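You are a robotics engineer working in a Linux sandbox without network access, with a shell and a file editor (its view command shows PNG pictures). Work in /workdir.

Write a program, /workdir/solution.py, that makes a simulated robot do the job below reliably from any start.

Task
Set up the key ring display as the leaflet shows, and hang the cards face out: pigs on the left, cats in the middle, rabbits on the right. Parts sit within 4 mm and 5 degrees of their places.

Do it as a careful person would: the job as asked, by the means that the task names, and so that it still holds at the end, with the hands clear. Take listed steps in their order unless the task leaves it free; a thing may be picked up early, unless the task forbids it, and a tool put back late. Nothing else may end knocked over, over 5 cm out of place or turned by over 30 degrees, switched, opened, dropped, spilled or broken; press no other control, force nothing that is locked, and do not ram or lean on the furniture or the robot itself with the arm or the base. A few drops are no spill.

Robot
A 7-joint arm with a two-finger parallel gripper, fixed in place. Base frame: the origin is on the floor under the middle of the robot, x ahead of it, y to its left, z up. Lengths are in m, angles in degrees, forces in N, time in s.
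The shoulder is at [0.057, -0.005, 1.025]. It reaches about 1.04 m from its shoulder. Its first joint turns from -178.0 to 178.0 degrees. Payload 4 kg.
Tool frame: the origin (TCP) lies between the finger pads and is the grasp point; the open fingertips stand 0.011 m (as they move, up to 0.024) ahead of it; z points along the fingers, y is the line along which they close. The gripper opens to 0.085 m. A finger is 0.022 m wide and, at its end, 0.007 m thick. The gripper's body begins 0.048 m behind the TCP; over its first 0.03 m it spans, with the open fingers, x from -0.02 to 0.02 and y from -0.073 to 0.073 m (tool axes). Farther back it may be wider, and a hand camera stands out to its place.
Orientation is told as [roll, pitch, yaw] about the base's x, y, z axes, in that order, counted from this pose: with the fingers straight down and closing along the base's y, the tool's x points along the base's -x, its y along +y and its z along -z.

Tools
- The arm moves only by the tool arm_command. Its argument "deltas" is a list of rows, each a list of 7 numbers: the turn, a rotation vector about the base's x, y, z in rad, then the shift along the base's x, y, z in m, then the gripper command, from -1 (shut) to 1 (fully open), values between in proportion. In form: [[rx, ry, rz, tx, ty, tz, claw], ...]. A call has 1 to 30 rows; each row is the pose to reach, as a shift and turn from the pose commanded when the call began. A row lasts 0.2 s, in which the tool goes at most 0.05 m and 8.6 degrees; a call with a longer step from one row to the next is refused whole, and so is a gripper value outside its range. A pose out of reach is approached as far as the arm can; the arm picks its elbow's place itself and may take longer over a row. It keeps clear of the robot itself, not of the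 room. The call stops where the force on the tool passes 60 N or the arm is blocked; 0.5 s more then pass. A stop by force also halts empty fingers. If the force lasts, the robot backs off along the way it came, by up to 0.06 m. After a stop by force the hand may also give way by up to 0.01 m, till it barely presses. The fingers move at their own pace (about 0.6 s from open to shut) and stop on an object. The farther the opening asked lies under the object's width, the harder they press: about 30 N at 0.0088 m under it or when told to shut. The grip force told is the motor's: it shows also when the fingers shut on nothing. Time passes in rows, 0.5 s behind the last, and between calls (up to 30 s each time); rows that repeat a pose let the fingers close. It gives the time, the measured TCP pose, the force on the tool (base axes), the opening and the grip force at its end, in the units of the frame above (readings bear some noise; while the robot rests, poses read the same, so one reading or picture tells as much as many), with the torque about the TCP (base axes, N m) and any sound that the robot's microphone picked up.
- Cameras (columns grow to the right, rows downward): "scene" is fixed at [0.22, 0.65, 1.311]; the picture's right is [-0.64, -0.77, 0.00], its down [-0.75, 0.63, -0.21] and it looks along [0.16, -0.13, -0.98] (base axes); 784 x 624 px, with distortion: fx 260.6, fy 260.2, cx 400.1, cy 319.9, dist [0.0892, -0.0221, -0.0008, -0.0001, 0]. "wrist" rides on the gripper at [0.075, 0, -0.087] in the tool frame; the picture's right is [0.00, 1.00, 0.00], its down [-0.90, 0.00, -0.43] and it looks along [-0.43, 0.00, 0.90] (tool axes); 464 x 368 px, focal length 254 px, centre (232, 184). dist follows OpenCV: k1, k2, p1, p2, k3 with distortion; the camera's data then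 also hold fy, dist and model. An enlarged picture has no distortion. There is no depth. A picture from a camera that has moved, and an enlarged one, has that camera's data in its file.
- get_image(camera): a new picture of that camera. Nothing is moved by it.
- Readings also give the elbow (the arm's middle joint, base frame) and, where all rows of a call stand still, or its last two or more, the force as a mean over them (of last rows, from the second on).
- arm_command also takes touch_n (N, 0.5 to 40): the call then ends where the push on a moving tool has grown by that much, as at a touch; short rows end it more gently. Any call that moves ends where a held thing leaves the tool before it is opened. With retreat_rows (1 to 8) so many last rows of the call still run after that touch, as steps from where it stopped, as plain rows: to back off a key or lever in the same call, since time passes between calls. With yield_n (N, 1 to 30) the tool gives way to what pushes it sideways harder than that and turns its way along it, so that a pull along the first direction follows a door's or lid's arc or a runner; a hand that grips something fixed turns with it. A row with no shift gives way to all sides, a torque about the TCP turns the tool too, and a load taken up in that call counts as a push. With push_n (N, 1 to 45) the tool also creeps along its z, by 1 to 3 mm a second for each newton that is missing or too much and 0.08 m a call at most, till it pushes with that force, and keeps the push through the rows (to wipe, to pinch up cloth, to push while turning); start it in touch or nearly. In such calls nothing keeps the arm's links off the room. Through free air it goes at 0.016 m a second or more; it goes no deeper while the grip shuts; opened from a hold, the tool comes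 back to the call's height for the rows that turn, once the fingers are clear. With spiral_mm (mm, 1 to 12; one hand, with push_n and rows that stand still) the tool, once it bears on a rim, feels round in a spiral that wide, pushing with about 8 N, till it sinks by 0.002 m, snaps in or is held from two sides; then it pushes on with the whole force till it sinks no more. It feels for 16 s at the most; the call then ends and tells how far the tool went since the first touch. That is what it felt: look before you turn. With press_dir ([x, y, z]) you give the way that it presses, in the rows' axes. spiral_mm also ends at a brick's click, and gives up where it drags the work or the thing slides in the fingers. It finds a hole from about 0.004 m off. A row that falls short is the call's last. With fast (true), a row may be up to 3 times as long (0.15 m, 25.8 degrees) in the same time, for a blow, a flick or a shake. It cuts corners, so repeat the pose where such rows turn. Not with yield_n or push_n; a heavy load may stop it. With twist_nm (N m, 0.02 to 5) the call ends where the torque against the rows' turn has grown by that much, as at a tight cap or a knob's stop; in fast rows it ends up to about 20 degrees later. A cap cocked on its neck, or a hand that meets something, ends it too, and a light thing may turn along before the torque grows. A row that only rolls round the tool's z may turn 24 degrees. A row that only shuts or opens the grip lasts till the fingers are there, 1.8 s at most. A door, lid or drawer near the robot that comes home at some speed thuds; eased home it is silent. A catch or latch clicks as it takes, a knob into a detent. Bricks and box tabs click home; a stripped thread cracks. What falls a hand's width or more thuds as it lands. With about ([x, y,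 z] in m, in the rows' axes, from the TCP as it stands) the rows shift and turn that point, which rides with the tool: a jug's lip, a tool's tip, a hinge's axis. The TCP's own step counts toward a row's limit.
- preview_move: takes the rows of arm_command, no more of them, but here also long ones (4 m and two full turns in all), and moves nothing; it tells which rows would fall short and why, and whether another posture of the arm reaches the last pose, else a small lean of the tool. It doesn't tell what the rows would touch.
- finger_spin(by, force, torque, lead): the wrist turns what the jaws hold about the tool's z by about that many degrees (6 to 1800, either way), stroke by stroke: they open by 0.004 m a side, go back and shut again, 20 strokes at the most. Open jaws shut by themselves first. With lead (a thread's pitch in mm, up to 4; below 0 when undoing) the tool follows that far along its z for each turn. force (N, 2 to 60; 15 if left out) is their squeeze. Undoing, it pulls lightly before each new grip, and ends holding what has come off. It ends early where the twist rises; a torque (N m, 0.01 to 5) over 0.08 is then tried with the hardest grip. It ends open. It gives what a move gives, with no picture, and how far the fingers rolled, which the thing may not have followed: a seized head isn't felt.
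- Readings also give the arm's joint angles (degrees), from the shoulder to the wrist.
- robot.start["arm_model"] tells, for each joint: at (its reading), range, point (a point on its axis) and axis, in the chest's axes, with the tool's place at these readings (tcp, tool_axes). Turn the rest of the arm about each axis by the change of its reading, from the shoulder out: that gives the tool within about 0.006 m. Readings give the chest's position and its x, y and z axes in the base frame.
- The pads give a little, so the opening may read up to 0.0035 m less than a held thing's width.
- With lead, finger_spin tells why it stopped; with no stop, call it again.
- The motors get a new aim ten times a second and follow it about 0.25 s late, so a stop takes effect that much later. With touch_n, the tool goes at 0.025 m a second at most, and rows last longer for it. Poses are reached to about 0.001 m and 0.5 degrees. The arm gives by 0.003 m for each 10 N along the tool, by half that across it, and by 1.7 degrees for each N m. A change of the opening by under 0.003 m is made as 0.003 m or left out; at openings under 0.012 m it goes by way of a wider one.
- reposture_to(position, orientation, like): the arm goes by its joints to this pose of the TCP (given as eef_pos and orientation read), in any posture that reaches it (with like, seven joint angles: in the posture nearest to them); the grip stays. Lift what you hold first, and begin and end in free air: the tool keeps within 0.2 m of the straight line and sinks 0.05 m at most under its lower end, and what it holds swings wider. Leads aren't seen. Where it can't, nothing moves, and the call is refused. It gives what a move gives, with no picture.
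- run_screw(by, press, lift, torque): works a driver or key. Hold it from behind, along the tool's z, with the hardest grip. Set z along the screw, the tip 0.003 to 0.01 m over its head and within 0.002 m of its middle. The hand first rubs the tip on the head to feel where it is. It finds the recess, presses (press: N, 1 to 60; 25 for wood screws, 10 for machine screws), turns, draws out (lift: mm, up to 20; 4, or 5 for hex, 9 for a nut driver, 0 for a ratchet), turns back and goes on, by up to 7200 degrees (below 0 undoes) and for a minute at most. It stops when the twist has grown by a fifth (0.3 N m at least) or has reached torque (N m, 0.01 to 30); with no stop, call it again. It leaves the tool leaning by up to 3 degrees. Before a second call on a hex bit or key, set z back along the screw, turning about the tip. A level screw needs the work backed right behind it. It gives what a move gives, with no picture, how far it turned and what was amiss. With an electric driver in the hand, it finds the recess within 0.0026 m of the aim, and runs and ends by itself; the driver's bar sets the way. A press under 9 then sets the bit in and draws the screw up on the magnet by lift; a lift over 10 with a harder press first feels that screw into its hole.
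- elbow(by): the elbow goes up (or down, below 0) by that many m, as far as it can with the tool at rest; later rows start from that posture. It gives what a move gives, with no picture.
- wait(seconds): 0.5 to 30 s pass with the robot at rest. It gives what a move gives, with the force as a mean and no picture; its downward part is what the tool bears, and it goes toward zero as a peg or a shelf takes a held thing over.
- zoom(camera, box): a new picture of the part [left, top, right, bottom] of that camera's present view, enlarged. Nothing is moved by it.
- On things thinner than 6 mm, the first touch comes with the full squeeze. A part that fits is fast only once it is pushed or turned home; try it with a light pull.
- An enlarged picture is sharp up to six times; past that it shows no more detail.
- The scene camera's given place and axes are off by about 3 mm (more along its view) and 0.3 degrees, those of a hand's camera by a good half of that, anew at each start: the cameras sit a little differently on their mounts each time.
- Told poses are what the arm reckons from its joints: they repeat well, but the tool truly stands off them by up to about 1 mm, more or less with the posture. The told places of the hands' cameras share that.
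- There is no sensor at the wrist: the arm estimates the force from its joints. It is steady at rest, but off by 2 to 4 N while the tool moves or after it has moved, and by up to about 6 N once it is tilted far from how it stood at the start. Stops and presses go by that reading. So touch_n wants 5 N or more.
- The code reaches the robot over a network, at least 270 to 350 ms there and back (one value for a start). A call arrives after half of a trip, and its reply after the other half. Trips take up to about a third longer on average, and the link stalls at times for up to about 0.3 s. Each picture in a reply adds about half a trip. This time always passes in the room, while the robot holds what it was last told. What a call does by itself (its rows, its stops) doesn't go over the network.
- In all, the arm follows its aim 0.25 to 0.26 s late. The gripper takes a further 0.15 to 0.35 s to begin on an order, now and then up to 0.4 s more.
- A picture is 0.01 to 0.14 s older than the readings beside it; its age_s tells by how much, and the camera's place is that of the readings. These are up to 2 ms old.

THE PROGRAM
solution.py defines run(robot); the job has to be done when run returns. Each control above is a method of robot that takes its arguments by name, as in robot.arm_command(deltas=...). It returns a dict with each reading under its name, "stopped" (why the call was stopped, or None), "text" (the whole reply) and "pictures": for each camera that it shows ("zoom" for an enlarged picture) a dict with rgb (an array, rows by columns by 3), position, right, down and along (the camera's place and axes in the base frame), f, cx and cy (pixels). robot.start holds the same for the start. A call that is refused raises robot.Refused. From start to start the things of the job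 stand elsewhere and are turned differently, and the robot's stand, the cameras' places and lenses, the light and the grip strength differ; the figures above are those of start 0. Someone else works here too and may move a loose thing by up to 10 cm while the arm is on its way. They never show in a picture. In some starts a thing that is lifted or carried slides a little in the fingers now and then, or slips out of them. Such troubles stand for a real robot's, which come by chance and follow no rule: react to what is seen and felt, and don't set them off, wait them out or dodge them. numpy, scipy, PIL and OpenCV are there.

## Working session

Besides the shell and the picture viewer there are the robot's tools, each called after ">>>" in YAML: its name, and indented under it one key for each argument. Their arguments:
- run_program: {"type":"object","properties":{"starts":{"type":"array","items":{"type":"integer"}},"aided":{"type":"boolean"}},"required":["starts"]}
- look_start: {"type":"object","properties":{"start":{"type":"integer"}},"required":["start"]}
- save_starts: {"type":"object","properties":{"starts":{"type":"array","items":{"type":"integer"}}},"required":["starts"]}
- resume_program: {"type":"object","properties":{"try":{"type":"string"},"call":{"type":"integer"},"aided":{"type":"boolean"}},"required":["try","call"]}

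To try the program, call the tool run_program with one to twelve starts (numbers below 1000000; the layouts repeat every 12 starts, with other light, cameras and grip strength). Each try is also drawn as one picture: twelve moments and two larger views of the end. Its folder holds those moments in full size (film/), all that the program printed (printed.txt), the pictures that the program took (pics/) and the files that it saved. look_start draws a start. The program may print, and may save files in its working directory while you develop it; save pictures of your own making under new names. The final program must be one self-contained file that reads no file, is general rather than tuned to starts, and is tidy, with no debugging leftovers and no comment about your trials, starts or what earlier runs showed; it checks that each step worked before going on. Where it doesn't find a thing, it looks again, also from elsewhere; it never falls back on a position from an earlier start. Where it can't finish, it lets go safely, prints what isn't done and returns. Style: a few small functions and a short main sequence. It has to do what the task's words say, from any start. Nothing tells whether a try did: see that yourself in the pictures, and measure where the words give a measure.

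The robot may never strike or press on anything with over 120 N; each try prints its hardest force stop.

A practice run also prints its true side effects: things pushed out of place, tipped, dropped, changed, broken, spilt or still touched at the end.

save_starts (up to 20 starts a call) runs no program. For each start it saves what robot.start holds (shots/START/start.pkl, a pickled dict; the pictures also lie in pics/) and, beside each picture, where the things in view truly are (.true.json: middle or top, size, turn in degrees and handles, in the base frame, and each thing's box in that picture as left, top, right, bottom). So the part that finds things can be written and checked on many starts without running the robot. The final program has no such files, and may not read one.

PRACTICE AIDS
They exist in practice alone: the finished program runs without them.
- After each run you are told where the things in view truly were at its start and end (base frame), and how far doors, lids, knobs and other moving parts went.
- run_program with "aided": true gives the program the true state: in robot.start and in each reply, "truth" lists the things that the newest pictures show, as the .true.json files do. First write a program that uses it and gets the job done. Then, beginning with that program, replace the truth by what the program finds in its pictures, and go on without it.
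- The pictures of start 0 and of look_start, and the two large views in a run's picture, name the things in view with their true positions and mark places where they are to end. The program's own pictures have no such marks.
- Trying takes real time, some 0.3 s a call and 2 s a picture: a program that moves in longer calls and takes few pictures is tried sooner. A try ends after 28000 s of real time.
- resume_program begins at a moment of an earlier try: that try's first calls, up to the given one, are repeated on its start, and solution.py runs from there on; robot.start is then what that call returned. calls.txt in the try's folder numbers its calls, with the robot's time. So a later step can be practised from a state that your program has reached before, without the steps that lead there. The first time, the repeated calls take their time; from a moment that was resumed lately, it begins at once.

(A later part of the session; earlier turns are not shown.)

```bash
cd /workdir; cat src/a_geometry.py src/b_kinematics.py src/l_job.py
```

```text
"""Sets up the key ring display from its kit and hangs the cards.

Every part is a small model (edges, colours, boxes, grips). Its pose is found by fitting that model to pictures;
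a grip is chosen that suits both where the part lies and where it goes, with a rest in between where none does.
Poses are 4x4 matrices in the base frame. A box is the pose that maps the cube from -1 to 1 onto it.
"""
import copy
import itertools
import warnings
from contextlib import contextmanager, suppress
from dataclasses import dataclass, field, replace
from functools import lru_cache
from operator import itemgetter

import cv2
import numpy as np
from numpy.linalg import inv, norm
from scipy.spatial.transform import Rotation

MM = 0.001
X, Y, Z = np.eye(3)
EYE = np.eye(4)
rng = np.random.default_rng(0)


class Trouble(Exception):
    """A step did not work; the bench has to be looked over again."""


class Slipped(Trouble):
    """A thing has left the fingers."""


class Hidden(Trouble):
    """Too little of a thing is in sight to tell where it is."""


# ---------------------------------------------------------------- geometry

def unit(v):
    return v / np.maximum(norm(v, axis=-1, keepdims=True), 1e-12)


def pose(rotation=np.eye(3), origin=np.zeros(3)):
    rotation, origin = np.asarray(rotation), np.asarray(origin)
    T = np.zeros(np.broadcast_shapes(rotation.shape[:-2], origin.shape[:-1]) + (4, 4))
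    T[..., :3, :3], T[..., :3, 3], T[..., 3, 3] = rotation, origin, 1
    return T


def shift(v):
    return pose(origin=v)


def at(x=0.0, y=0.0, z=0.0):
    """A shift given in mm."""
    return shift(np.stack(np.broadcast_arrays(x, y, z), -1) * MM)


def spin(vectors):
    vectors = np.asarray(vectors, float)
    return Rotation.from_rotvec(vectors.reshape(-1, 3)).as_matrix().reshape(vectors.shape[:-1] + (3, 3))


def turn(axis, degrees):
    return pose(spin(np.radians(degrees)[..., None] * axis))


def facing(z, x, origin=np.zeros(3)):
    """The pose with this z axis whose x axis is nearest to x."""
    z = unit(np.asarray(z, float))
    y = unit(np.cross(z, x))
    return pose(np.stack([np.cross(y, z), y, z], -1), origin)


def origin(T):
    return T[..., :3, 3]


def apply(T, points):
    return points @ np.swapaxes(T[..., :3, :3], -1, -2) + T[..., None, :3, 3]


def products(*families):
    """All products of one pose from each family."""
    T = EYE[None]
    for family in families:
        T = (T[:, None] @ np.reshape(family, (1, -1, 4, 4))).reshape(-1, 4, 4)
    return T


def nudged(T, step, axes=np.eye(3)):
    """T turned about its own origin by step[:3] and shifted by step[3:], both along the given axes."""
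    return pose(spin(step[..., :3] @ axes.T) @ T[..., :3, :3], origin(T) + step[..., 3:] @ axes.T)


def step_between(A, B):
    """The step that nudges A onto B."""
    turned = B[..., :3, :3] @ np.swapaxes(A[..., :3, :3], -1, -2)
    vectors = Rotation.from_matrix(turned.reshape(-1, 3, 3)).as_rotvec().reshape(turned.shape[:-1])
    return np.concatenate([vectors, np.broadcast_to(origin(B) - origin(A), vectors.shape)], -1)


def apart(A, B):
    """Distance (m) and angle (degrees) between poses."""
    step = step_between(A, B)
    return norm(step[..., 3:], axis=-1), np.degrees(norm(step[..., :3], axis=-1))


def straight(A, B, pace, degrees=5):
    """Poses on the straight way from A to B, at most pace and so many degrees apart."""
    distance, angle = apart(A, B)
    count = int(max(distance / pace, angle / degrees)) + 1
    return nudged(A, step_between(A, B) * np.arange(1, count + 1)[:, None] / count)


def level(T):
    """T with its z axis set upright."""
    return facing(Z, T[:3, 0], origin(T))


def heading(v):
    return np.degrees(np.arctan2(v[..., 1], v[..., 0]))


def box(x, y, z):
    """A box from its ranges in mm; a single number is a size about the middle."""
    ranges = np.array([(-r / 2, r / 2) if np.isscalar(r) else sorted(r) for r in (x, y, z)]) * MM
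    return pose(np.diag(np.diff(ranges)[:, 0] / 2), ranges.mean(1))


CORNERS = np.array(list(itertools.product((-1.0, 1.0), repeat=3)))


def gaps(boxes, sizes):
    """Lower bounds of the distances of boxes (3 x 4 x n) from one with these half sizes that stands square at the
    origin, by separating axes; below 0 where they overlap."""
    lengths, middles, sizes = np.sqrt((boxes[:, :3] ** 2).sum(0)), boxes[:, 3:], sizes[:, None, None]
    axes, next_, last = boxes[:, :3] / lengths, [1, 2, 0], [2, 0, 1]
    shares = np.abs(axes)
    faces = np.abs(middles[:, 0]) - (shares * lengths).sum(1) - sizes[:, 0]
    own = np.abs((middles * axes).sum(0)) - (shares * sizes).sum(0) - lengths
    edges = np.abs(middles[last] * axes[next_] - middles[next_] * axes[last]) - sizes[next_] * shares[last]
    edges -= sizes[last] * shares[next_] + lengths[next_] * shares[:, last] + lengths[last] * shares[:, next_]
    edges = np.where(shares < 0.9998, edges / np.sqrt(1.00001 - axes ** 2), -1)
    return np.max([faces.max(0), own.max(0), edges.max((0, 1))], 0)


def clearance(bodies, obstacles, most=0.03, grace=0.0):
    """For each body (a row of boxes), its distance from the nearest obstacle, up to most. Each obstacle counts as
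    farther off by its grace."""
    result = np.full(len(bodies), most)
    boxes = bodies.reshape(-1, 4, 4)[:, :3].transpose(1, 2, 0).astype(np.float32, order="C")
    reach = np.abs(boxes[:, :3]).sum(1) + most
    for obstacle, extra in zip(np.float32(obstacles), np.broadcast_to(grace, len(obstacles))):
        sides, middle, sizes = obstacle[:3, :3], obstacle[:3, 3:], norm(obstacle[:3, :3], axis=0)
        near = np.flatnonzero((np.abs(boxes[:, 3] - middle) < reach + np.abs(sides).sum(1, keepdims=True)).all(0))
        if len(near):
            local = boxes.take(near, 2)
            local[:, 3] -= middle
            local = ((sides / sizes).T @ local.reshape(3, -1)).reshape(3, 4, -1)
            least = (np.abs(local[:, 3]) - np.abs(local[:, :3]).sum(1) - sizes[:, None]).max(0) + extra
            nearer = np.flatnonzero(least < result[near // bodies.shape[1]])
            if len(nearer):
                found = gaps(local.take(nearer, 2), sizes).astype(float) + extra
                np.minimum.at(result, near[nearer] // bodies.shape[1], found)
    return result


def entering(eye, ways, boxes):
    """After how many times its length each way from the eye first enters a box; inf where it misses all."""
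    to_box = inv(boxes)
    start = np.float32(to_box[:, :3] @ np.append(eye, 1))[..., None]
    ways = np.float32(to_box[:, :3, :3]) @ np.float32(ways.T) + np.float32(1e-12)
    first, second = (-1 - start) / ways, (1 - start) / ways
    enter, leave = np.minimum(first, second).max(1), np.maximum(first, second).min(1)
    return np.where((enter > 0) & (enter < leave), enter, np.inf).min(0, initial=np.inf)


def hidden(eye, points, boxes):
    """Which points have a box between them and the eye."""
    return entering(eye, points - eye, boxes) < 1 - 1.5 * MM / norm(points - eye, axis=1)


# ---------------------------------------------------------------- the arm's shape

SHOULDER = np.array([0.06, 0.0, 1.025])
UPPER_ARM, FOREARM, HAND = 0.4208, 0.3143, 0.3095
JOINT_LIMITS = np.array([172, 122, 100, 142, 170, 114, 168.0])
SWIVELS = np.arange(-75.0, 76, 15)
OPEN = 0.085
NO_BOXES = np.zeros((0, 4, 4))
STAND = np.array([box((-160, 130), (-100, 210), (600, 750)), box((10, 110), 100, (750, 1000)),
                  box((-100, -25), (135, 205), (750, 1500)), at(-30, 200, 1520) @ turn(Z, 45) @ box(100, 230, 90)])


def fingertip(width):
    """How far the fingertips stand ahead of the TCP at this opening."""
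    return np.interp(width, [0, 0.02, 0.035, 0.046, 0.06, 0.072, OPEN], [24.1, 23.8, 22.6, 21.2, 18.5, 15.3, 11]) * MM


@lru_cache
def hand_boxes(width):
    """The two pads, the backs of the fingers, then the rest of the hand up to the wrist, in the tool frame."""
    w, tip = width / 2 / MM, fingertip(width) / MM
    return np.array([box(22, (s * w, s * (w + 7.5)), (tip - 38, tip)) for s in (-1, 1)]
                    + [box(14, (s * w, s * (w + 13.5)), (tip - 38, tip - 7)) for s in (-1, 1)]
                    + [box(28, 2 * w + 34, (tip - 46, tip - 38)), box(39, 2 * w + 70, (tip - 60, tip - 45)),
                       box(39, 124 + 0.6 * w, (-100, tip - 60)), box(76, 84, (-200, -100)),
                       box((-53, -30), 30, (-122, -84)), box((40, 97), 28, (-125, -83)),
                       box((33, 79), 92, (-170, -134)), box(88, 88, (-355, -200))])


@lru_cache
def hand_screens(width):
    """The parts of the hand that hide things from its camera."""
    w, tip = width / 2 / MM, fingertip(width) / MM
    knuckles = [box(39, (s * (0.8 * w + 2), s * (w + 35)), (-60, tip - 38)) for s in (-1, 1)]
    return np.concatenate([hand_boxes(width)[:4], knuckles, [box(39, 124, (-100, -53))]])


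def links(joints):
    """Poses of the upper arm, the forearm and the tool for joint angles."""
    q = np.moveaxis(np.asarray(joints, float), -1, 0)
    upper = shift(SHOULDER) @ turn(Z, q[0]) @ turn(Y, q[1]) @ at(y=-11.8)
    fore = upper @ shift(Z * UPPER_ARM) @ turn(Z, -q[2]) @ turn(Y, q[3]) @ at(y=12.8)
    tool = fore @ shift(Z * FOREARM) @ turn(Z, -q[4]) @ turn(Y, q[5]) @ turn(Z, 180 - q[6]) @ shift(Z * HAND)
    return upper, fore, tool


def arm_boxes(joints):
    upper, fore, _ = links(joints)
    return np.stack([upper @ box(90, 110, (100, 460)), fore @ box(84, 96, (-40, 340))], -3)


def postures(tools):
    """For each tool pose: joint angles for several places of the elbow, and how strained each is (inf: no reach)."""
    to_wrist = (origin(tools) - HAND * tools[:, :3, 2] - SHOULDER)[:, None]
    far = norm(to_wrist, axis=-1, keepdims=True)
    line = to_wrist / far
    foot = (UPPER_ARM ** 2 - FOREARM ** 2 + far ** 2) / (2 * far)
    up, swivel = unit(Z - line * line[..., 2:]), np.radians(SWIVELS)[:, None]
    radius = np.sqrt(np.maximum(UPPER_ARM ** 2 - foot ** 2, 0))
    elbow = unit(foot * line + radius * (np.cos(swivel) * up + np.sin(swivel) * np.cross(line, up)))
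    side = np.where((elbow[..., :2] * line[..., :2]).sum(-1) < 0, -1, 1)
    q1, q2 = heading(elbow * side[..., None]), side * np.degrees(np.arccos(elbow[..., 2]))
    upper = (turn(Z, q1) @ turn(Y, q2))[..., :3, :3]
    fore = (unit(to_wrist - UPPER_ARM * elbow)[..., None, :] @ upper)[..., 0, :]
    q3, q4 = -heading(fore), np.degrees(np.arccos(np.clip(fore[..., 2], -1, 1)))
    wrist = np.swapaxes(upper @ (turn(Z, -q3) @ turn(Y, q4))[..., :3, :3], -1, -2) @ tools[:, None, :3, :3]
    q5, q6 = -heading(wrist[..., 2]), np.degrees(np.arccos(np.clip(wrist[..., 2, 2], -1, 1)))
    q = np.stack([q1, q2, q3, q4, q5, q6, heading(wrist[..., 2, :])], -1)
    q = (np.concatenate([q, q * [1, 1, 1, 1, 1, -1, 1] + [0, 0, 0, 0, 180, 0, 180]], 1) + 180) % 360 - 180
    spare = JOINT_LIMITS - np.abs(q)
    strain = np.abs(q) @ [0, 0, 0.006, 0, 0.003, 0, 0.001] + 0.04 * np.maximum(15 - spare, 0).sum(-1)
    strain += np.maximum(far[..., 0] - 0.70, 0) / 0.02 + 0.02 * np.maximum(25 - np.hypot(q[..., 1], q[..., 5]), 0)
    return q, np.where((spare > 0).all(-1) & (far[..., 0] < 0.731), strain, np.inf)


def efforts(ways, obstacles=NO_BOXES):
    """For ways made of tool poses: the postures at their starts, and the cost of going the way from each."""
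    joints, strain = postures(ways.reshape(-1, 4, 4))
    joints, strain = joints.reshape(*ways.shape[:2], -1, 7), strain.reshape(*ways.shape[:2], -1)
    jumps = np.abs(np.diff(joints, axis=1)).max((1, 3), initial=0)
    cost = strain.max(1) + 0.02 * np.maximum(jumps - 45, 0)
    bodies = arm_boxes(np.swapaxes(joints, 1, 2)[np.isfinite(cost)]).reshape(-1, 2 * ways.shape[1], 4, 4)
    room = clearance(bodies, np.concatenate([obstacles, STAND]), 0.02)
    cost[np.isfinite(cost)] += np.where(room < 0.01, np.inf, 50 * (0.02 - room))
    return joints[:, 0], cost


def swing(joints, others):
    """How wide the hand swings between postures: widest where the wrist flips over."""
    return np.abs(joints - others) @ [0, 0, 0.003, 0, 0.004, 0.01, 0.001]


def reaching(tool, joints):
    """The joint angles near the given ones that reach this pose exactly."""
    for _ in range(3):
        tools = links(joints + np.eye(8, 7, -1))[2]
        slopes = step_between(tools[0], tools[1:]).T
        joints = joints + np.linalg.lstsq(slopes, step_between(tools[0], tool), rcond=0.01)[0]
    return joints


# ---------------------------------------------------------------- setting the plinth

WALL = 29.3 * MM
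WALL_GRIPS = products(at(np.array([-110, 110]), 42.8), facing(-Z, X), HALF_TURNS[::3], shift(-Z * fingertip(WALL)))


def plinth_goal(bench):
    """Between the holders, facing the robot, where the hand gets at the display from the front and from above."""
    return bench.frame @ at(0, origin(inv(bench.frame) @ shift(SHOULDER))[1] / MM + 545, 15)


def drag_ways(bench, count=600):
    """Ways to slide the plinth to its goal, the best first: four poses each, and the loose things that are in the way."""
    plinth = bench.one(PLINTH)
    start = level(plinth.pose)
    whole = step_between(start, plinth_goal(bench)) * [0, 0, 1, 1, 1, 0]
    knots = whole * np.sort(np.append(rng.uniform(0, 1, (count, 2)), [[0, 1]] * count, 1))[..., None]
    knots[:, 1:3] += rng.normal(size=(count, 2, 6)) * rng.uniform(0, 1, (count, 1, 1)) * [0, 0, 0.5, 0.06, 0.08, 0]
    ways = nudged(start, np.linspace(knots[:, :-1], knots[:, 1:], 20, axis=2).reshape(count, -1, 6))
    bodies, others = ways @ PLINTH.shape.boxes[0], [thing for thing in bench.things if thing is not plinth]
    room = np.array([clearance(bodies, thing.boxes) for thing in others]).T
    hit = room < np.array([min(0.012, clearance(bodies[:1, :1], thing.boxes)[0] - MM) for thing in others])
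    cost = np.abs(np.diff(knots, axis=1)).sum(1) @ [0, 0, 0.3, 1, 1, 0] + 8 * (0.03 - np.maximum(room, 0.012)).sum(1)
    cost += hit @ [1 if thing.kind in GRIPS else 100 for thing in others]
    overhang = np.abs(origin(inv(bench.frame) @ ways)[..., 1])
    cost += 100 * (overhang.max(1) > np.maximum(overhang[:, 0] + MM, 0.14))
    return [(nudged(start, knots[k]), list(itertools.compress(others, hit[k]))) for k in np.argsort(cost) if cost[k] < 100]


def drag_plan(bench):
    """The best way for the plinth that the arm can follow: its poses, the grip, and what has to be cleared away first."""
    for knots, in_the_way in drag_ways(bench):
        way = np.concatenate([knots[:1]] + [straight(A, B, 8 * MM, 3) for A, B in zip(knots, knots[1:])])
        tools = way[None, ::3] @ WALL_GRIPS[:, None]
        room = clearance((tools[:, :, None] @ hand_boxes(WALL + 0.012)).reshape(len(tools), -1, 4, 4),
                         bench.boxes(bench.one(PLINTH), *in_the_way))
        cost = efforts(tools)[1].min(1) + np.where(room > 4 * MM, 30 * (0.03 - room), np.inf)
        if cost.min() < 3:
            return way, WALL_GRIPS[cost.argmin()], in_the_way
    raise Trouble("there is no way for the plinth")


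def drag(hands, way, grip):
    """Slide the plinth along a way by the back wall of one of its sockets."""
    arm, eyes, plinth = hands.arm, hands.eyes, hands.bench.one(PLINTH)
    arm.fingers(WALL + 0.012)
    arm.travel(way[0] @ grip @ at(z=-70), eyes.obstacles(), way[::6] @ grip)
    eyes.sight(plinth, [], 3)
    if apart(plinth.pose, way[0])[0] > 8 * MM:
        return
    tools = level(plinth.pose) @ inv(way[0]) @ way @ grip
    arm.go(tools[0] @ at(z=-25))
    hands.width = WALL + 5 * MM
    if arm.feel(tools[0], -Z, 4 * MM) and hands.grasp(plinth, Grip(grip, WALL, 0)):
        arm.follow(tools[1:], touch_n=20)
    hands.withdraw(PLINTH)
    eyes.inspect(plinth, 8)


def set_plinth(hands):
    """Slide the bare plinth to where the display is to stand."""
    bench = hands.bench
    for _ in range(8):
        distance, angle = apart(level(bench.one(PLINTH).pose), plinth_goal(bench))
        if distance < 0.012 and angle < 4:
            return
        way, grip, in_the_way = drag_plan(bench)
        zone = np.concatenate([way[::4] @ box(310, 145, 60), [way[-1] @ box(340, (-100, 90), 60)]])
        if not in_the_way:
            drag(hands, way, grip)
        elif not (any(hands.park(thing, zone) for thing in in_the_way) or any(map(hands.shove, in_the_way))):
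            raise Trouble("the plinth's way can't be cleared")
    raise Trouble("the plinth does not get to its place")


# ---------------------------------------------------------------- the job

def back_off(hands):
    """After a trouble: take the hand into free air, put down what it holds, and forget what has been lost."""
    arm, bench = hands.arm, hands.bench
    for put_down in (hands.park, hands.set_down, hands.set_down):
        with suppress(Trouble, arm.robot.Refused):
            bench.things = [thing for thing in bench.things if not thing.lost]
            if (outside := arm.clear_of(arm.tool, hands.eyes.obstacles())) is not arm.tool:
                arm.line(outside, 4 * MM, touch_n=15)
            if arm.held:
                put_down(arm.held)


def undone(bench):
    return [step for step in STEPS if step not in bench.placed]


def run(robot):
    hands = Handler(Lookout(Arm(robot)))
    for _ in range(25):
        try:
            hands.eyes.look_over()
            if not hands.firm_pegs() and not undone(hands.bench):
                print("The display is set up.")
                return
            if len(hands.bench.placed) == 1:
                set_plinth(hands)
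            for step in undone(hands.bench):
                hands.carry_out(step)
                hands.firm_pegs()
        except (Trouble, robot.Refused) as trouble:
            print("Trouble:", trouble)
            back_off(hands)
    print("Not done:", ", ".join(step.kind.shape.name for step in undone(hands.bench)))
```

```bash
cd /workdir; cat src/c_motion.py; cat src/g_bench.py
```

```text
# ---------------------------------------------------------------- moving the arm

FLIP = np.diag([-1.0, 1, -1])
BERTH = 25 * MM


def between(first, last, degrees=3):
    """Postures along the straight way in joint space."""
    return np.linspace(first, last, int(np.abs(last - first).max() / degrees) + 2)


def swings_wide(first, last):
    """Whether the tool strays too far from the straight line for one reposture."""
    way = origin(links(between(first, last))[2])
    aside = norm(way - np.linspace(way[0], way[-1], len(way)), axis=1).max()
    return aside > 0.12 or way[:, 2].min() < min(way[0, 2], way[-1, 2]) - 0.03


def straying(points, ends, rein, brink):
    """The ways to these points from where a carried thing should be: within rein of the line between two ends, and
    not much nearer to the bench's front edge than they are, or than the brink (a frame whose y points away from it)."""
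    line = ends[1] - ends[0]
    off = points - ends[0] - np.clip((points - ends[0]) @ line / (line @ line + 1e-9), 0, 1)[:, None] * line
    over = (np.append(ends, [origin(brink)], 0) @ brink[:3, 1]).min() - max(rein - 0.06, 0) / 4 - points @ brink[:3, 1]
    return unit(off) * np.clip(norm(off, axis=1, keepdims=True) - rein, 0, 0.15) - np.clip(over, 0, 0.15)[:, None] * brink[:3, 1]


def reined(joints, *bounds):
    """Postures like these in which the TCP does not stray."""
    for _ in range(4):
        points = origin(links(joints[:, None] + np.eye(8, 7, -1))[2])
        joints = joints - (straying(points[:, 0], *bounds)[:, None] @ np.linalg.pinv(points[:, 1:] - points[:, :1], 0.02))[:, 0]
    return joints


class Arm:
    """The robot with its last readings, the opening asked of its fingers, and what it holds at which pose in the tool."""

    def __init__(self, robot):
        self.robot, self.asked, self.gripped, self.held, self.hold, self.brink = robot, OPEN, 0, None, EYE, EYE
        self.note(robot.start)

    def take(self, thing):
        self.held, self.hold = thing, inv(self.tool) @ thing.pose

    def boxes(self):
        """The hand and what it holds, in the tool frame."""
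        return np.concatenate([hand_boxes(self.width), self.hold @ self.held.kind.shape.boxes if self.held else NO_BOXES])

    def screens(self):
        """What of the hand and its load hides things from its camera, in the tool frame."""
        return np.concatenate([hand_screens(self.width), self.hold @ self.held.kind.shape.screens if self.held else NO_BOXES])

    def locate(self, tool):
        self.tool = tool
        if self.held:
            self.held.pose = tool @ self.hold

    def note(self, reply):
        rotation = Rotation.from_euler("xyz", reply["orientation"], degrees=True).as_matrix()
        self.locate(pose(rotation @ FLIP, reply["eef_pos"]))
        self.joints, self.width, self.reply = np.array(reply["joint angles"]), reply["width"], reply
        if self.held and self.width < self.gripped - 3.5 * MM:
            self.held.lost, self.held = True, None
            raise Slipped("a thing slipped out of the fingers")
        return reply["stopped"]

    def rows(self, steps, openings=None, **options):
        openings = np.full(len(steps), self.asked) if openings is None else openings
        self.asked, claws = openings[-1], np.clip(2 * np.array(openings) / OPEN - 1, -1, 1)
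        return self.note(self.robot.arm_command(deltas=np.column_stack([steps, claws]).tolist(), **options))

    def fingers(self, opening):
        self.rows(np.zeros((4, 6)), [opening] * 4)

    def follow(self, poses, **options):
        """Go through these poses, one a row. Gives the reason if the move was stopped."""
        last = self.tool
        for first in range(0, len(poses), 30):
            part = poses[first:first + 30]
            stopped, last = self.rows(step_between(last, part), **options), part[-1]
            if stopped:
                return stopped

    def line(self, goal, pace=0.025, **options):
        return self.follow(straight(self.tool, goal, pace), **options)

    def go(self, goal, pace=0.025):
        """Go straight through free air, and make sure of having arrived."""
        for _ in range(2):
            if self.line(goal, pace):
                raise Trouble("the arm met something")
            distance, angle = apart(self.tool, goal)
            if distance < 1.5 * MM and angle < 1:
                return
        if distance > 3 * MM or angle > 2:
            raise Trouble("the arm fell short of a pose")

    def feel(self, goal, way, pace, force=6):
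        """Come to the goal along a direction, unless something is in the way: a touch that is felt twice in the
        same spot. Gives whether the way was free."""
        left = np.inf
        for _ in range(5):
            before, left = left, (origin(goal) - origin(self.tool)) @ way
            if before - left < MM or before < np.inf and left < 3 * MM:
                break
            if not self.follow(straight(shift(-left * way) @ goal, goal, pace), touch_n=force):
                return True
            pace = min(pace, 2 * MM)
        return False

    def bodies(self, joints):
        return np.concatenate([links(joints)[2][:, None] @ self.boxes(), arm_boxes(joints)], 1)

    def stops(self, goal, obstacles, rein):
        """Free postures round the way to a goal, those with the least detour first."""
        ends = np.array([self.joints, goal])
        stops = ends[0] + np.clip(rng.uniform(-0.3, 1.3, (300, 1)), 0, 1) * (goal - ends[0])
        stops += rng.normal(size=(300, 7)) * rng.uniform(3, 35, (300, 1)) * [0.5, 0.7, 0.5, 0.7, 0.7, 0.7, 0.7]
        stops = reined(stops, origin(links(ends)[2]), 0.6 * rein, self.brink)
        stops = stops[(np.abs(stops) < JOINT_LIMITS).all(1) & (stops[:, 3] > 10)]
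        stops = stops[clearance(self.bodies(stops), obstacles) > BERTH]
        detour = sum(norm(stops - end, axis=1) + 400 * apart(links(stops)[2], links(end)[2])[0] for end in ends)
        return stops[np.argsort(detour)]

    def route(self, goal, obstacles, rein):
        """Postures from here to the goal with free straight ways between them, or None. The ways keep a berth from
        each obstacle as wide as their ends do, keep the TCP from straying, and shun the posture
        with both shoulder and wrist stretched straight."""
        ends = np.array([self.joints, goal])
        bodies, bent = self.bodies(ends), min(np.hypot(ends[:, 1], ends[:, 5]).min(), 25) - 3
        grace, line = [BERTH - clearance(bodies, [obstacle], BERTH).min() for obstacle in obstacles], origin(links(ends)[2])

        def free(joints):
            return (np.hypot(joints[:, 1], joints[:, 5]).min() > bent
                    and np.abs(straying(origin(links(joints[::2])[2]), line, rein, self.brink)).max() < MM
                    and clearance(self.bodies(joints), obstacles, BERTH, grace).min() > BERTH - 3 * MM)

        def joined(ways, stop):
            """The first of these ways, or one that ends near the stop, led on to the stop; None if none is free."""
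            near = sorted(ways[1:], key=lambda way: norm(way[-1] - stop) + 15 * len(way))
            return next((way + [stop] for way in ways[:1] + near[:2] if free(between(way[-1], stop))), None)

        leaving, arriving = [[self.joints]], [[goal]]
        if clearance(bodies[1:], obstacles)[0] < 5 * MM:
            return None
        if joined(leaving, goal):
            return [goal]
        for _ in range(3):
            for stop in self.stops(goal, obstacles, rein)[::2]:
                out, back = joined(leaving, stop), joined(arriving, stop)
                if out and back:
                    return out[1:] + back[-2::-1]
                leaving, arriving = leaving + [out] * bool(out), arriving + [back] * bool(back)

    def reposture(self, joints, splits=3):
        """Go by the joints, in halves where the way is too curved for one go."""
        if not (splits and swings_wide(self.joints, joints)):
            tool = links(joints)[2]
            with warnings.catch_warnings():
                warnings.simplefilter("ignore")
                angles = Rotation.from_matrix(tool[:3, :3] @ FLIP).as_euler("xyz", degrees=True)
            try:
                if self.note(self.robot.reposture_to(position=origin(tool).tolist(), orientation=angles.tolist(),
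                                                     like=joints.tolist())):
                    raise Trouble("the arm met something on its way")
                return True
            except self.robot.Refused:
                splits = min(splits, 2)
        return splits and self.reposture((self.joints + joints) / 2, splits - 1) and self.reposture(joints, splits - 1)

    def clear_of(self, tool, obstacles):
        """A pose with room all round, as near to this one as a straight way out leads."""
        ways = unit(np.array([Z, -tool[:3, 2], Z - tool[:3, 2], *(rng.normal(size=(30, 3)) + Z - tool[:3, 2])]))
        lengths = np.arange(13) * 0.01
        tools = (shift(ways[:, None] * lengths[:, None]) @ tool).reshape(-1, 1, 4, 4)
        room = clearance(tools @ self.boxes(), obstacles, 1.5 * BERTH).reshape(len(ways), -1)
        if room[0, 0] > BERTH:
            return tool
        worth = room - 0.1 * lengths - 0.004 * np.minimum(efforts(tools)[1].min(1), 99).reshape(room.shape)
        worth[np.minimum.accumulate(room, 1) < room[0, 0] - MM] = -np.inf
        return tool if worth.max() < worth[0, 0] + 3 * MM else tools[worth.argmax(), 0]

    def leave(self, obstacles):
        if (outside := self.clear_of(self.tool, obstacles)) is not self.tool:
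            self.line(outside, 0.012)

    def reach(self, goal, obstacles, then=(), like=None):
        """Go round the obstacles to a pose, in a posture from which straight moves reach the poses in then, and
        like the one given. What the hand holds is carried near the straight line. Gives whether there is a way."""
        self.leave(obstacles)
        reins = [(0.09, 2), (0.18, 2), (0.3, 3)] * bool(self.held) + [(2.0, 5)]
        for entry, (rein, count) in itertools.product((self.clear_of(goal, obstacles), goal), reins):
            (joints,), (cost,) = efforts(np.array([[entry, goal, *then]]), obstacles)
            cost += swing(joints, self.joints if like is None else like)
            for best in np.argsort(cost)[:min(count, np.isfinite(cost).sum())]:
                stops = self.route(reaching(entry, joints[best]), np.concatenate([obstacles, STAND]), rein)
                if stops and all(self.reposture(stop) for stop in stops):
                    if entry is not goal:
                        self.go(goal, 0.012)
                    return True
        return False

    def travel(self, goal, obstacles, then=(), like=None):
        if not self.reach(goal, obstacles, then, like):
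            raise Trouble("the arm found no way")


# ---------------------------------------------------------------- finding things on the bench

WORK_AREA = box(1120, (-215, 380), 2000)
FLUSH, LEANING = 0.7, 12
PEG_RIMS = MM * np.array([[((0, y, 19 * s), (0, y, 32 * s)) for y in (-2, 0, 2)] for s in (-1, 1)]
                         + [[((0, 2 * s, z), (0, 7 * s, z)) for z in (-17, 0, 17)] for s in (-1, 1)])


def lowest(shape, poses):
    """The height of the lowest corner at each pose."""
    return apply(poses[..., None, :, :] @ shape.boxes, CORNERS)[..., 2].min((-1, -2))


def within(region, points):
    return (np.abs(apply(inv(region), points)) < 1).all(-1)


def all_boxes(things, part="boxes"):
    return np.concatenate([NO_BOXES] + [getattr(thing, part) for thing in things])


def best_few(poses, scores, count):
    """The best poses that differ from each other."""
    poses, kept = poses[np.argsort(-scores)], []
    while len(poses) and len(kept) < count:
        kept.append(poses[0])
        distance, angle = apart(poses, poses[0])
        poses = poses[(distance > 0.015) | (angle > 25)]
    return np.array(kept)


def patches(view, colour, least, join, wanted, count=800):
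    """Rays through the patches of a colour, most of them near a patch's middle; gaps of join pixels are closed."""
    mask = cv2.morphologyEx(np.uint8(view.map(colour, 2) > least), cv2.MORPH_CLOSE, np.ones((join, join)))
    _, labels, stats, middles = cv2.connectedComponentsWithStats(mask)
    rows, columns = np.nonzero(labels)
    pixels, labels = np.stack([columns, rows], 1), labels[rows, columns]
    chance = wanted(view.rays(pixels)) / np.sqrt(stats[labels, cv2.CC_STAT_AREA])
    if not chance.any():
        return np.zeros((0, 3))
    drawn = rng.choice(len(pixels), count, p=chance / chance.sum())
    middles = middles[labels[drawn]]
    return view.rays(middles + (pixels[drawn] - middles) * rng.uniform(0, 1, (count, 1)) ** 2)


def tilts(kind):
    """The degrees of tilt with which a kind of thing is looked for, in turn."""
    return [LEANING] * 2 if kind in CARDS else [FLUSH, FLUSH if kind in (LEAFLET, PLINTH, *PACKING) else LEANING]


def account_for(thing, views):
    """Take what a thing hides in these views as out of sight, and its colour as explained; on a holder or the plinth,
    that colour may still be a part's that lies there."""
    own = thing.kind.colour
    for view in views:
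        view.screen(thing.screens, afresh=False)
        for colour in {own, "white" if thing.kind in CARDS else FROM_ABOVE.get(own, own)}:
            view.spend(colour, thing.boxes, 0.08 if thing.kind in (PLINTH, *PACKING) else -0.2)


def standing_out(poses, views):
    """For pegs at these poses: how much darker they are than what lies past their ends and sides, at the least.
    The shadow at the foot of a block looks like a peg in all but this."""
    total, count = np.zeros((2, len(poses), len(PEG_RIMS)))
    for view in views:
        _, index, seen = view.project(poses @ turn(Z, heading(origin(inv(poses) @ view.camera))), PEG_RIMS.reshape(-1, 3))
        light, seen = view.features[2].take(index).reshape(-1, 4, 3, 2), seen.reshape(-1, 4, 3, 2).all(3)
        total += (np.minimum(light[..., 1] - light[..., 0], 0.5) * seen).sum(2)
        count += seen.sum(2)
    return (total / (count + 0.5)).min(1)


class Bench:
    """What is known of the bench: the frame of the kit's board, the things on and around it, the part that each
    finished step has placed, and the tool poses at which something has failed."""

    def __init__(self, frame):
        self.frame, self.things, self.placed, self.failures = frame, [], {}, []

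    def all(self, kind):
        return [thing for thing in self.things if thing.kind is kind]

    def one(self, kind):
        if not self.all(kind):
            raise Trouble(f"the {kind.shape.name} is not to be seen")
        return self.all(kind)[0]

    def boxes(self, *without, part="boxes"):
        return all_boxes([thing for thing in self.things if thing not in without], part)

    def loose(self, kinds):
        return [thing for thing in self.things if thing.kind in kinds and thing not in self.placed.values()]

    def ground(self):
        return self.frame @ [BOARD, TABLE]

    def obstacles(self, *without):
        return np.concatenate([self.ground(), self.frame @ WALLS, self.boxes(*without)])

    def reframe(self):
        """Set the frame of the board by its holders, if they stand as packed."""
        seen, packed = origin(np.array([self.one(kind).pose for kind in PACKING])), origin(np.array(list(PACKING.values())))
        twist = turn(Z, heading(seen[1:].mean(0) - seen[0]) - heading(packed[1:].mean(0) - packed[0]))
        frame = shift(seen.mean(0)) @ twist @ shift(-packed.mean(0))
        if norm(apply(frame, packed) - seen, axis=1).max() < 6 * MM:
            self.frame = frame

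    def display(self):
        """The broad parts of the display so far, and all of them as one thing."""
        broad = {step: part for step, part in self.placed.items() if step.kind in (PLINTH, POST, PANEL, HEADER)}
        shape = joined(*[(step.kind.shape, step.pose) for step in broad])
        return broad.values(), Thing(Kind(shape, "red wood", 1, [EYE], least=(0.45, 0, 0)), level(self.one(PLINTH).pose))

    def stand(self, T):
        """Take the display to stand at this pose, with all its parts in their places."""
        for step, part in self.placed.items():
            part.pose = T @ step.rest

    def homes(self, kind):
        """The poses in which a kind of part is packed."""
        if kind in LAID_OUT:
            return self.frame @ np.reshape(LAID_OUT[kind], (-1, 4, 4))
        holder, poses, _ = SLOTS[kind]
        return self.one(holder).pose @ poses @ (at(y=-3.3) @ turn(X, 6) if kind in CARDS else EYE)

    def floor(self):
        """The boxes that things can lie on."""
        return np.concatenate([self.ground(), all_boxes([thing for thing in self.things if thing.kind in (PLINTH, *PACKING)])])

    def holds(self, points):
        """Which points are on the part of the bench where things may lie."""
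        behind = [within(thing.pose @ box(440, (0, 400), 1000), points) for thing in self.all(LEAFLET)]
        return within(self.frame @ WORK_AREA, points) & ~np.any(behind, 0)

    def floor_points(self):
        """A grid of points just over all on which things may lie."""
        eye = origin(self.frame) + 20 * Z
        ways = origin(self.frame @ products(at(x=np.arange(-550, 551, 22)), at(y=np.arange(-180, 331, 22)))) - eye
        points = eye + ways * entering(eye, ways, self.floor())[:, None] + 5 * MM * Z
        return points[self.holds(points)]

    def bears(self, thing):
        """Whether a thing rests on something, and is not sunk into the bench."""
        over, beside = (clearance(thing.boxes[None], boxes)[0] for boxes in (self.ground(), self.boxes(thing)))
        return over > -6.5 * MM and min(over, beside) < 6.5 * MM

    def credit(self, thing, views):
        """By how much the views, each by itself, bear a thing out better than they must. One that cuts into others
        where they have no place for it needs more."""
        cuts = clearance(thing.boxes[None], self.boxes(thing))[0] < -6 * MM and not place_of(self, thing).mouths
        shares = [best_fit(thing.kind, thing.pose, [view], leeway(1, 1, 1, 1), searching=False)[1][0] for view in views]
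        return np.mean(shares) - (0.75 if cuts else 0.58) - (not self.bears(thing))

    def guesses(self, kind, view, tilt):
        """Poses in which a thing would lie, give or take some degrees of tilt, where the view shows its colour."""
        def reach(rays, height):
            return view.eye + rays * ((height - view.eye[2]) / rays[:, 2])[:, None]

        colour = FROM_ABOVE.get(kind.colour, kind.colour)
        rays = np.concatenate([patches(view, colour, *rule, lambda rays: self.holds(reach(rays, self.frame[2, 3])))
                               for rule in ((0.1, 7), (0.05, 55))])
        tilts = turn(X, rng.standard_t(3, len(rays)) * tilt) @ turn(Y, rng.standard_t(3, len(rays)) * tilt / 2)
        poses = turn(Z, rng.uniform(0, 360, len(rays))) @ tilts @ rng.choice(kind.lies, len(rays))
        heights = view.eye[2] + rays[:, 2] * np.minimum(entering(view.eye, rays, self.floor()), 2)
        lifts = -lowest(kind.shape, poses)
        tops = lifts * (kind in (POST, PANEL))
        poses[:, :3, 3] = reach(rays, heights + lifts + tops) - tops[:, None] * Z
        return poses

    def search(self, kind, views, tilt=FLUSH, hints=NO_BOXES):
        """Look all over the views for one more thing of a kind."""
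        poses = self.homes(kind) if kind is LEAFLET else np.concatenate([self.guesses(kind, view, tilt) for view in views])
        if not len(poses):
            return None

        def bonus(poses):
            return 3 * len(views) * standing_out(poses, views) if kind is PEG else 0

        poses = np.concatenate([hints, best_few(poses, match(kind.shape, poses, views, 4 * MM) + bonus(poses), 10)])
        poses, scores = climb(kind.shape, poses, views, leeway(tilt, 10, 10, 4 + tilt / 4))
        poses = best_few(poses, scores + bonus(poses), max(8 // len(kind.alike), 1) if tilt > FLUSH else 1)
        found = fit(kind, products(poses, kind.alike), views, leeway(tilt / 2, 3, 3, 2))
        if found is None or not within(self.frame @ box(1400, 1000, (-40, 250)), origin(found)):
            return None
        return None if kind is PEG and standing_out(found[None], views)[0] < 0.08 else settled(kind, found)

    def missing(self):
        return [kind for kind in KINDS if len(self.all(kind)) < kind.count]

    def add(self, thing, views):
        self.things.append(thing)
        account_for(thing, views)

    def seek(self, views, kinds=KINDS):
        """Add the missing things that the views show, flush on what bears them or else leaning. Gives those things."""
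        count = len(self.things)
        for kind in kinds:
            for tilt in tilts(kind) * kind.count:
                if kind in self.missing() and (found := self.search(kind, views, tilt)) is not None:
                    self.add(Thing(kind, found, kind in MARKS), views)
        return self.things[count:]

    def find(self, kind, starts, views, spread):
        """Add a thing of this kind at each of the starts where the views show one."""
        for start in starts[np.argsort(-match(kind.shape, starts, views, 2 * MM))]:
            if len(self.all(kind)) < kind.count and agreement(kind, start, views)[1] > 0.5 * kind.least[1]:
                found = fit(kind, [start] * 2, views, spread)
                if found is not None:
                    self.add(Thing(kind, settled(kind, found), kind is HEADER or kind in MARKS and bool(self.placed)), views)
```

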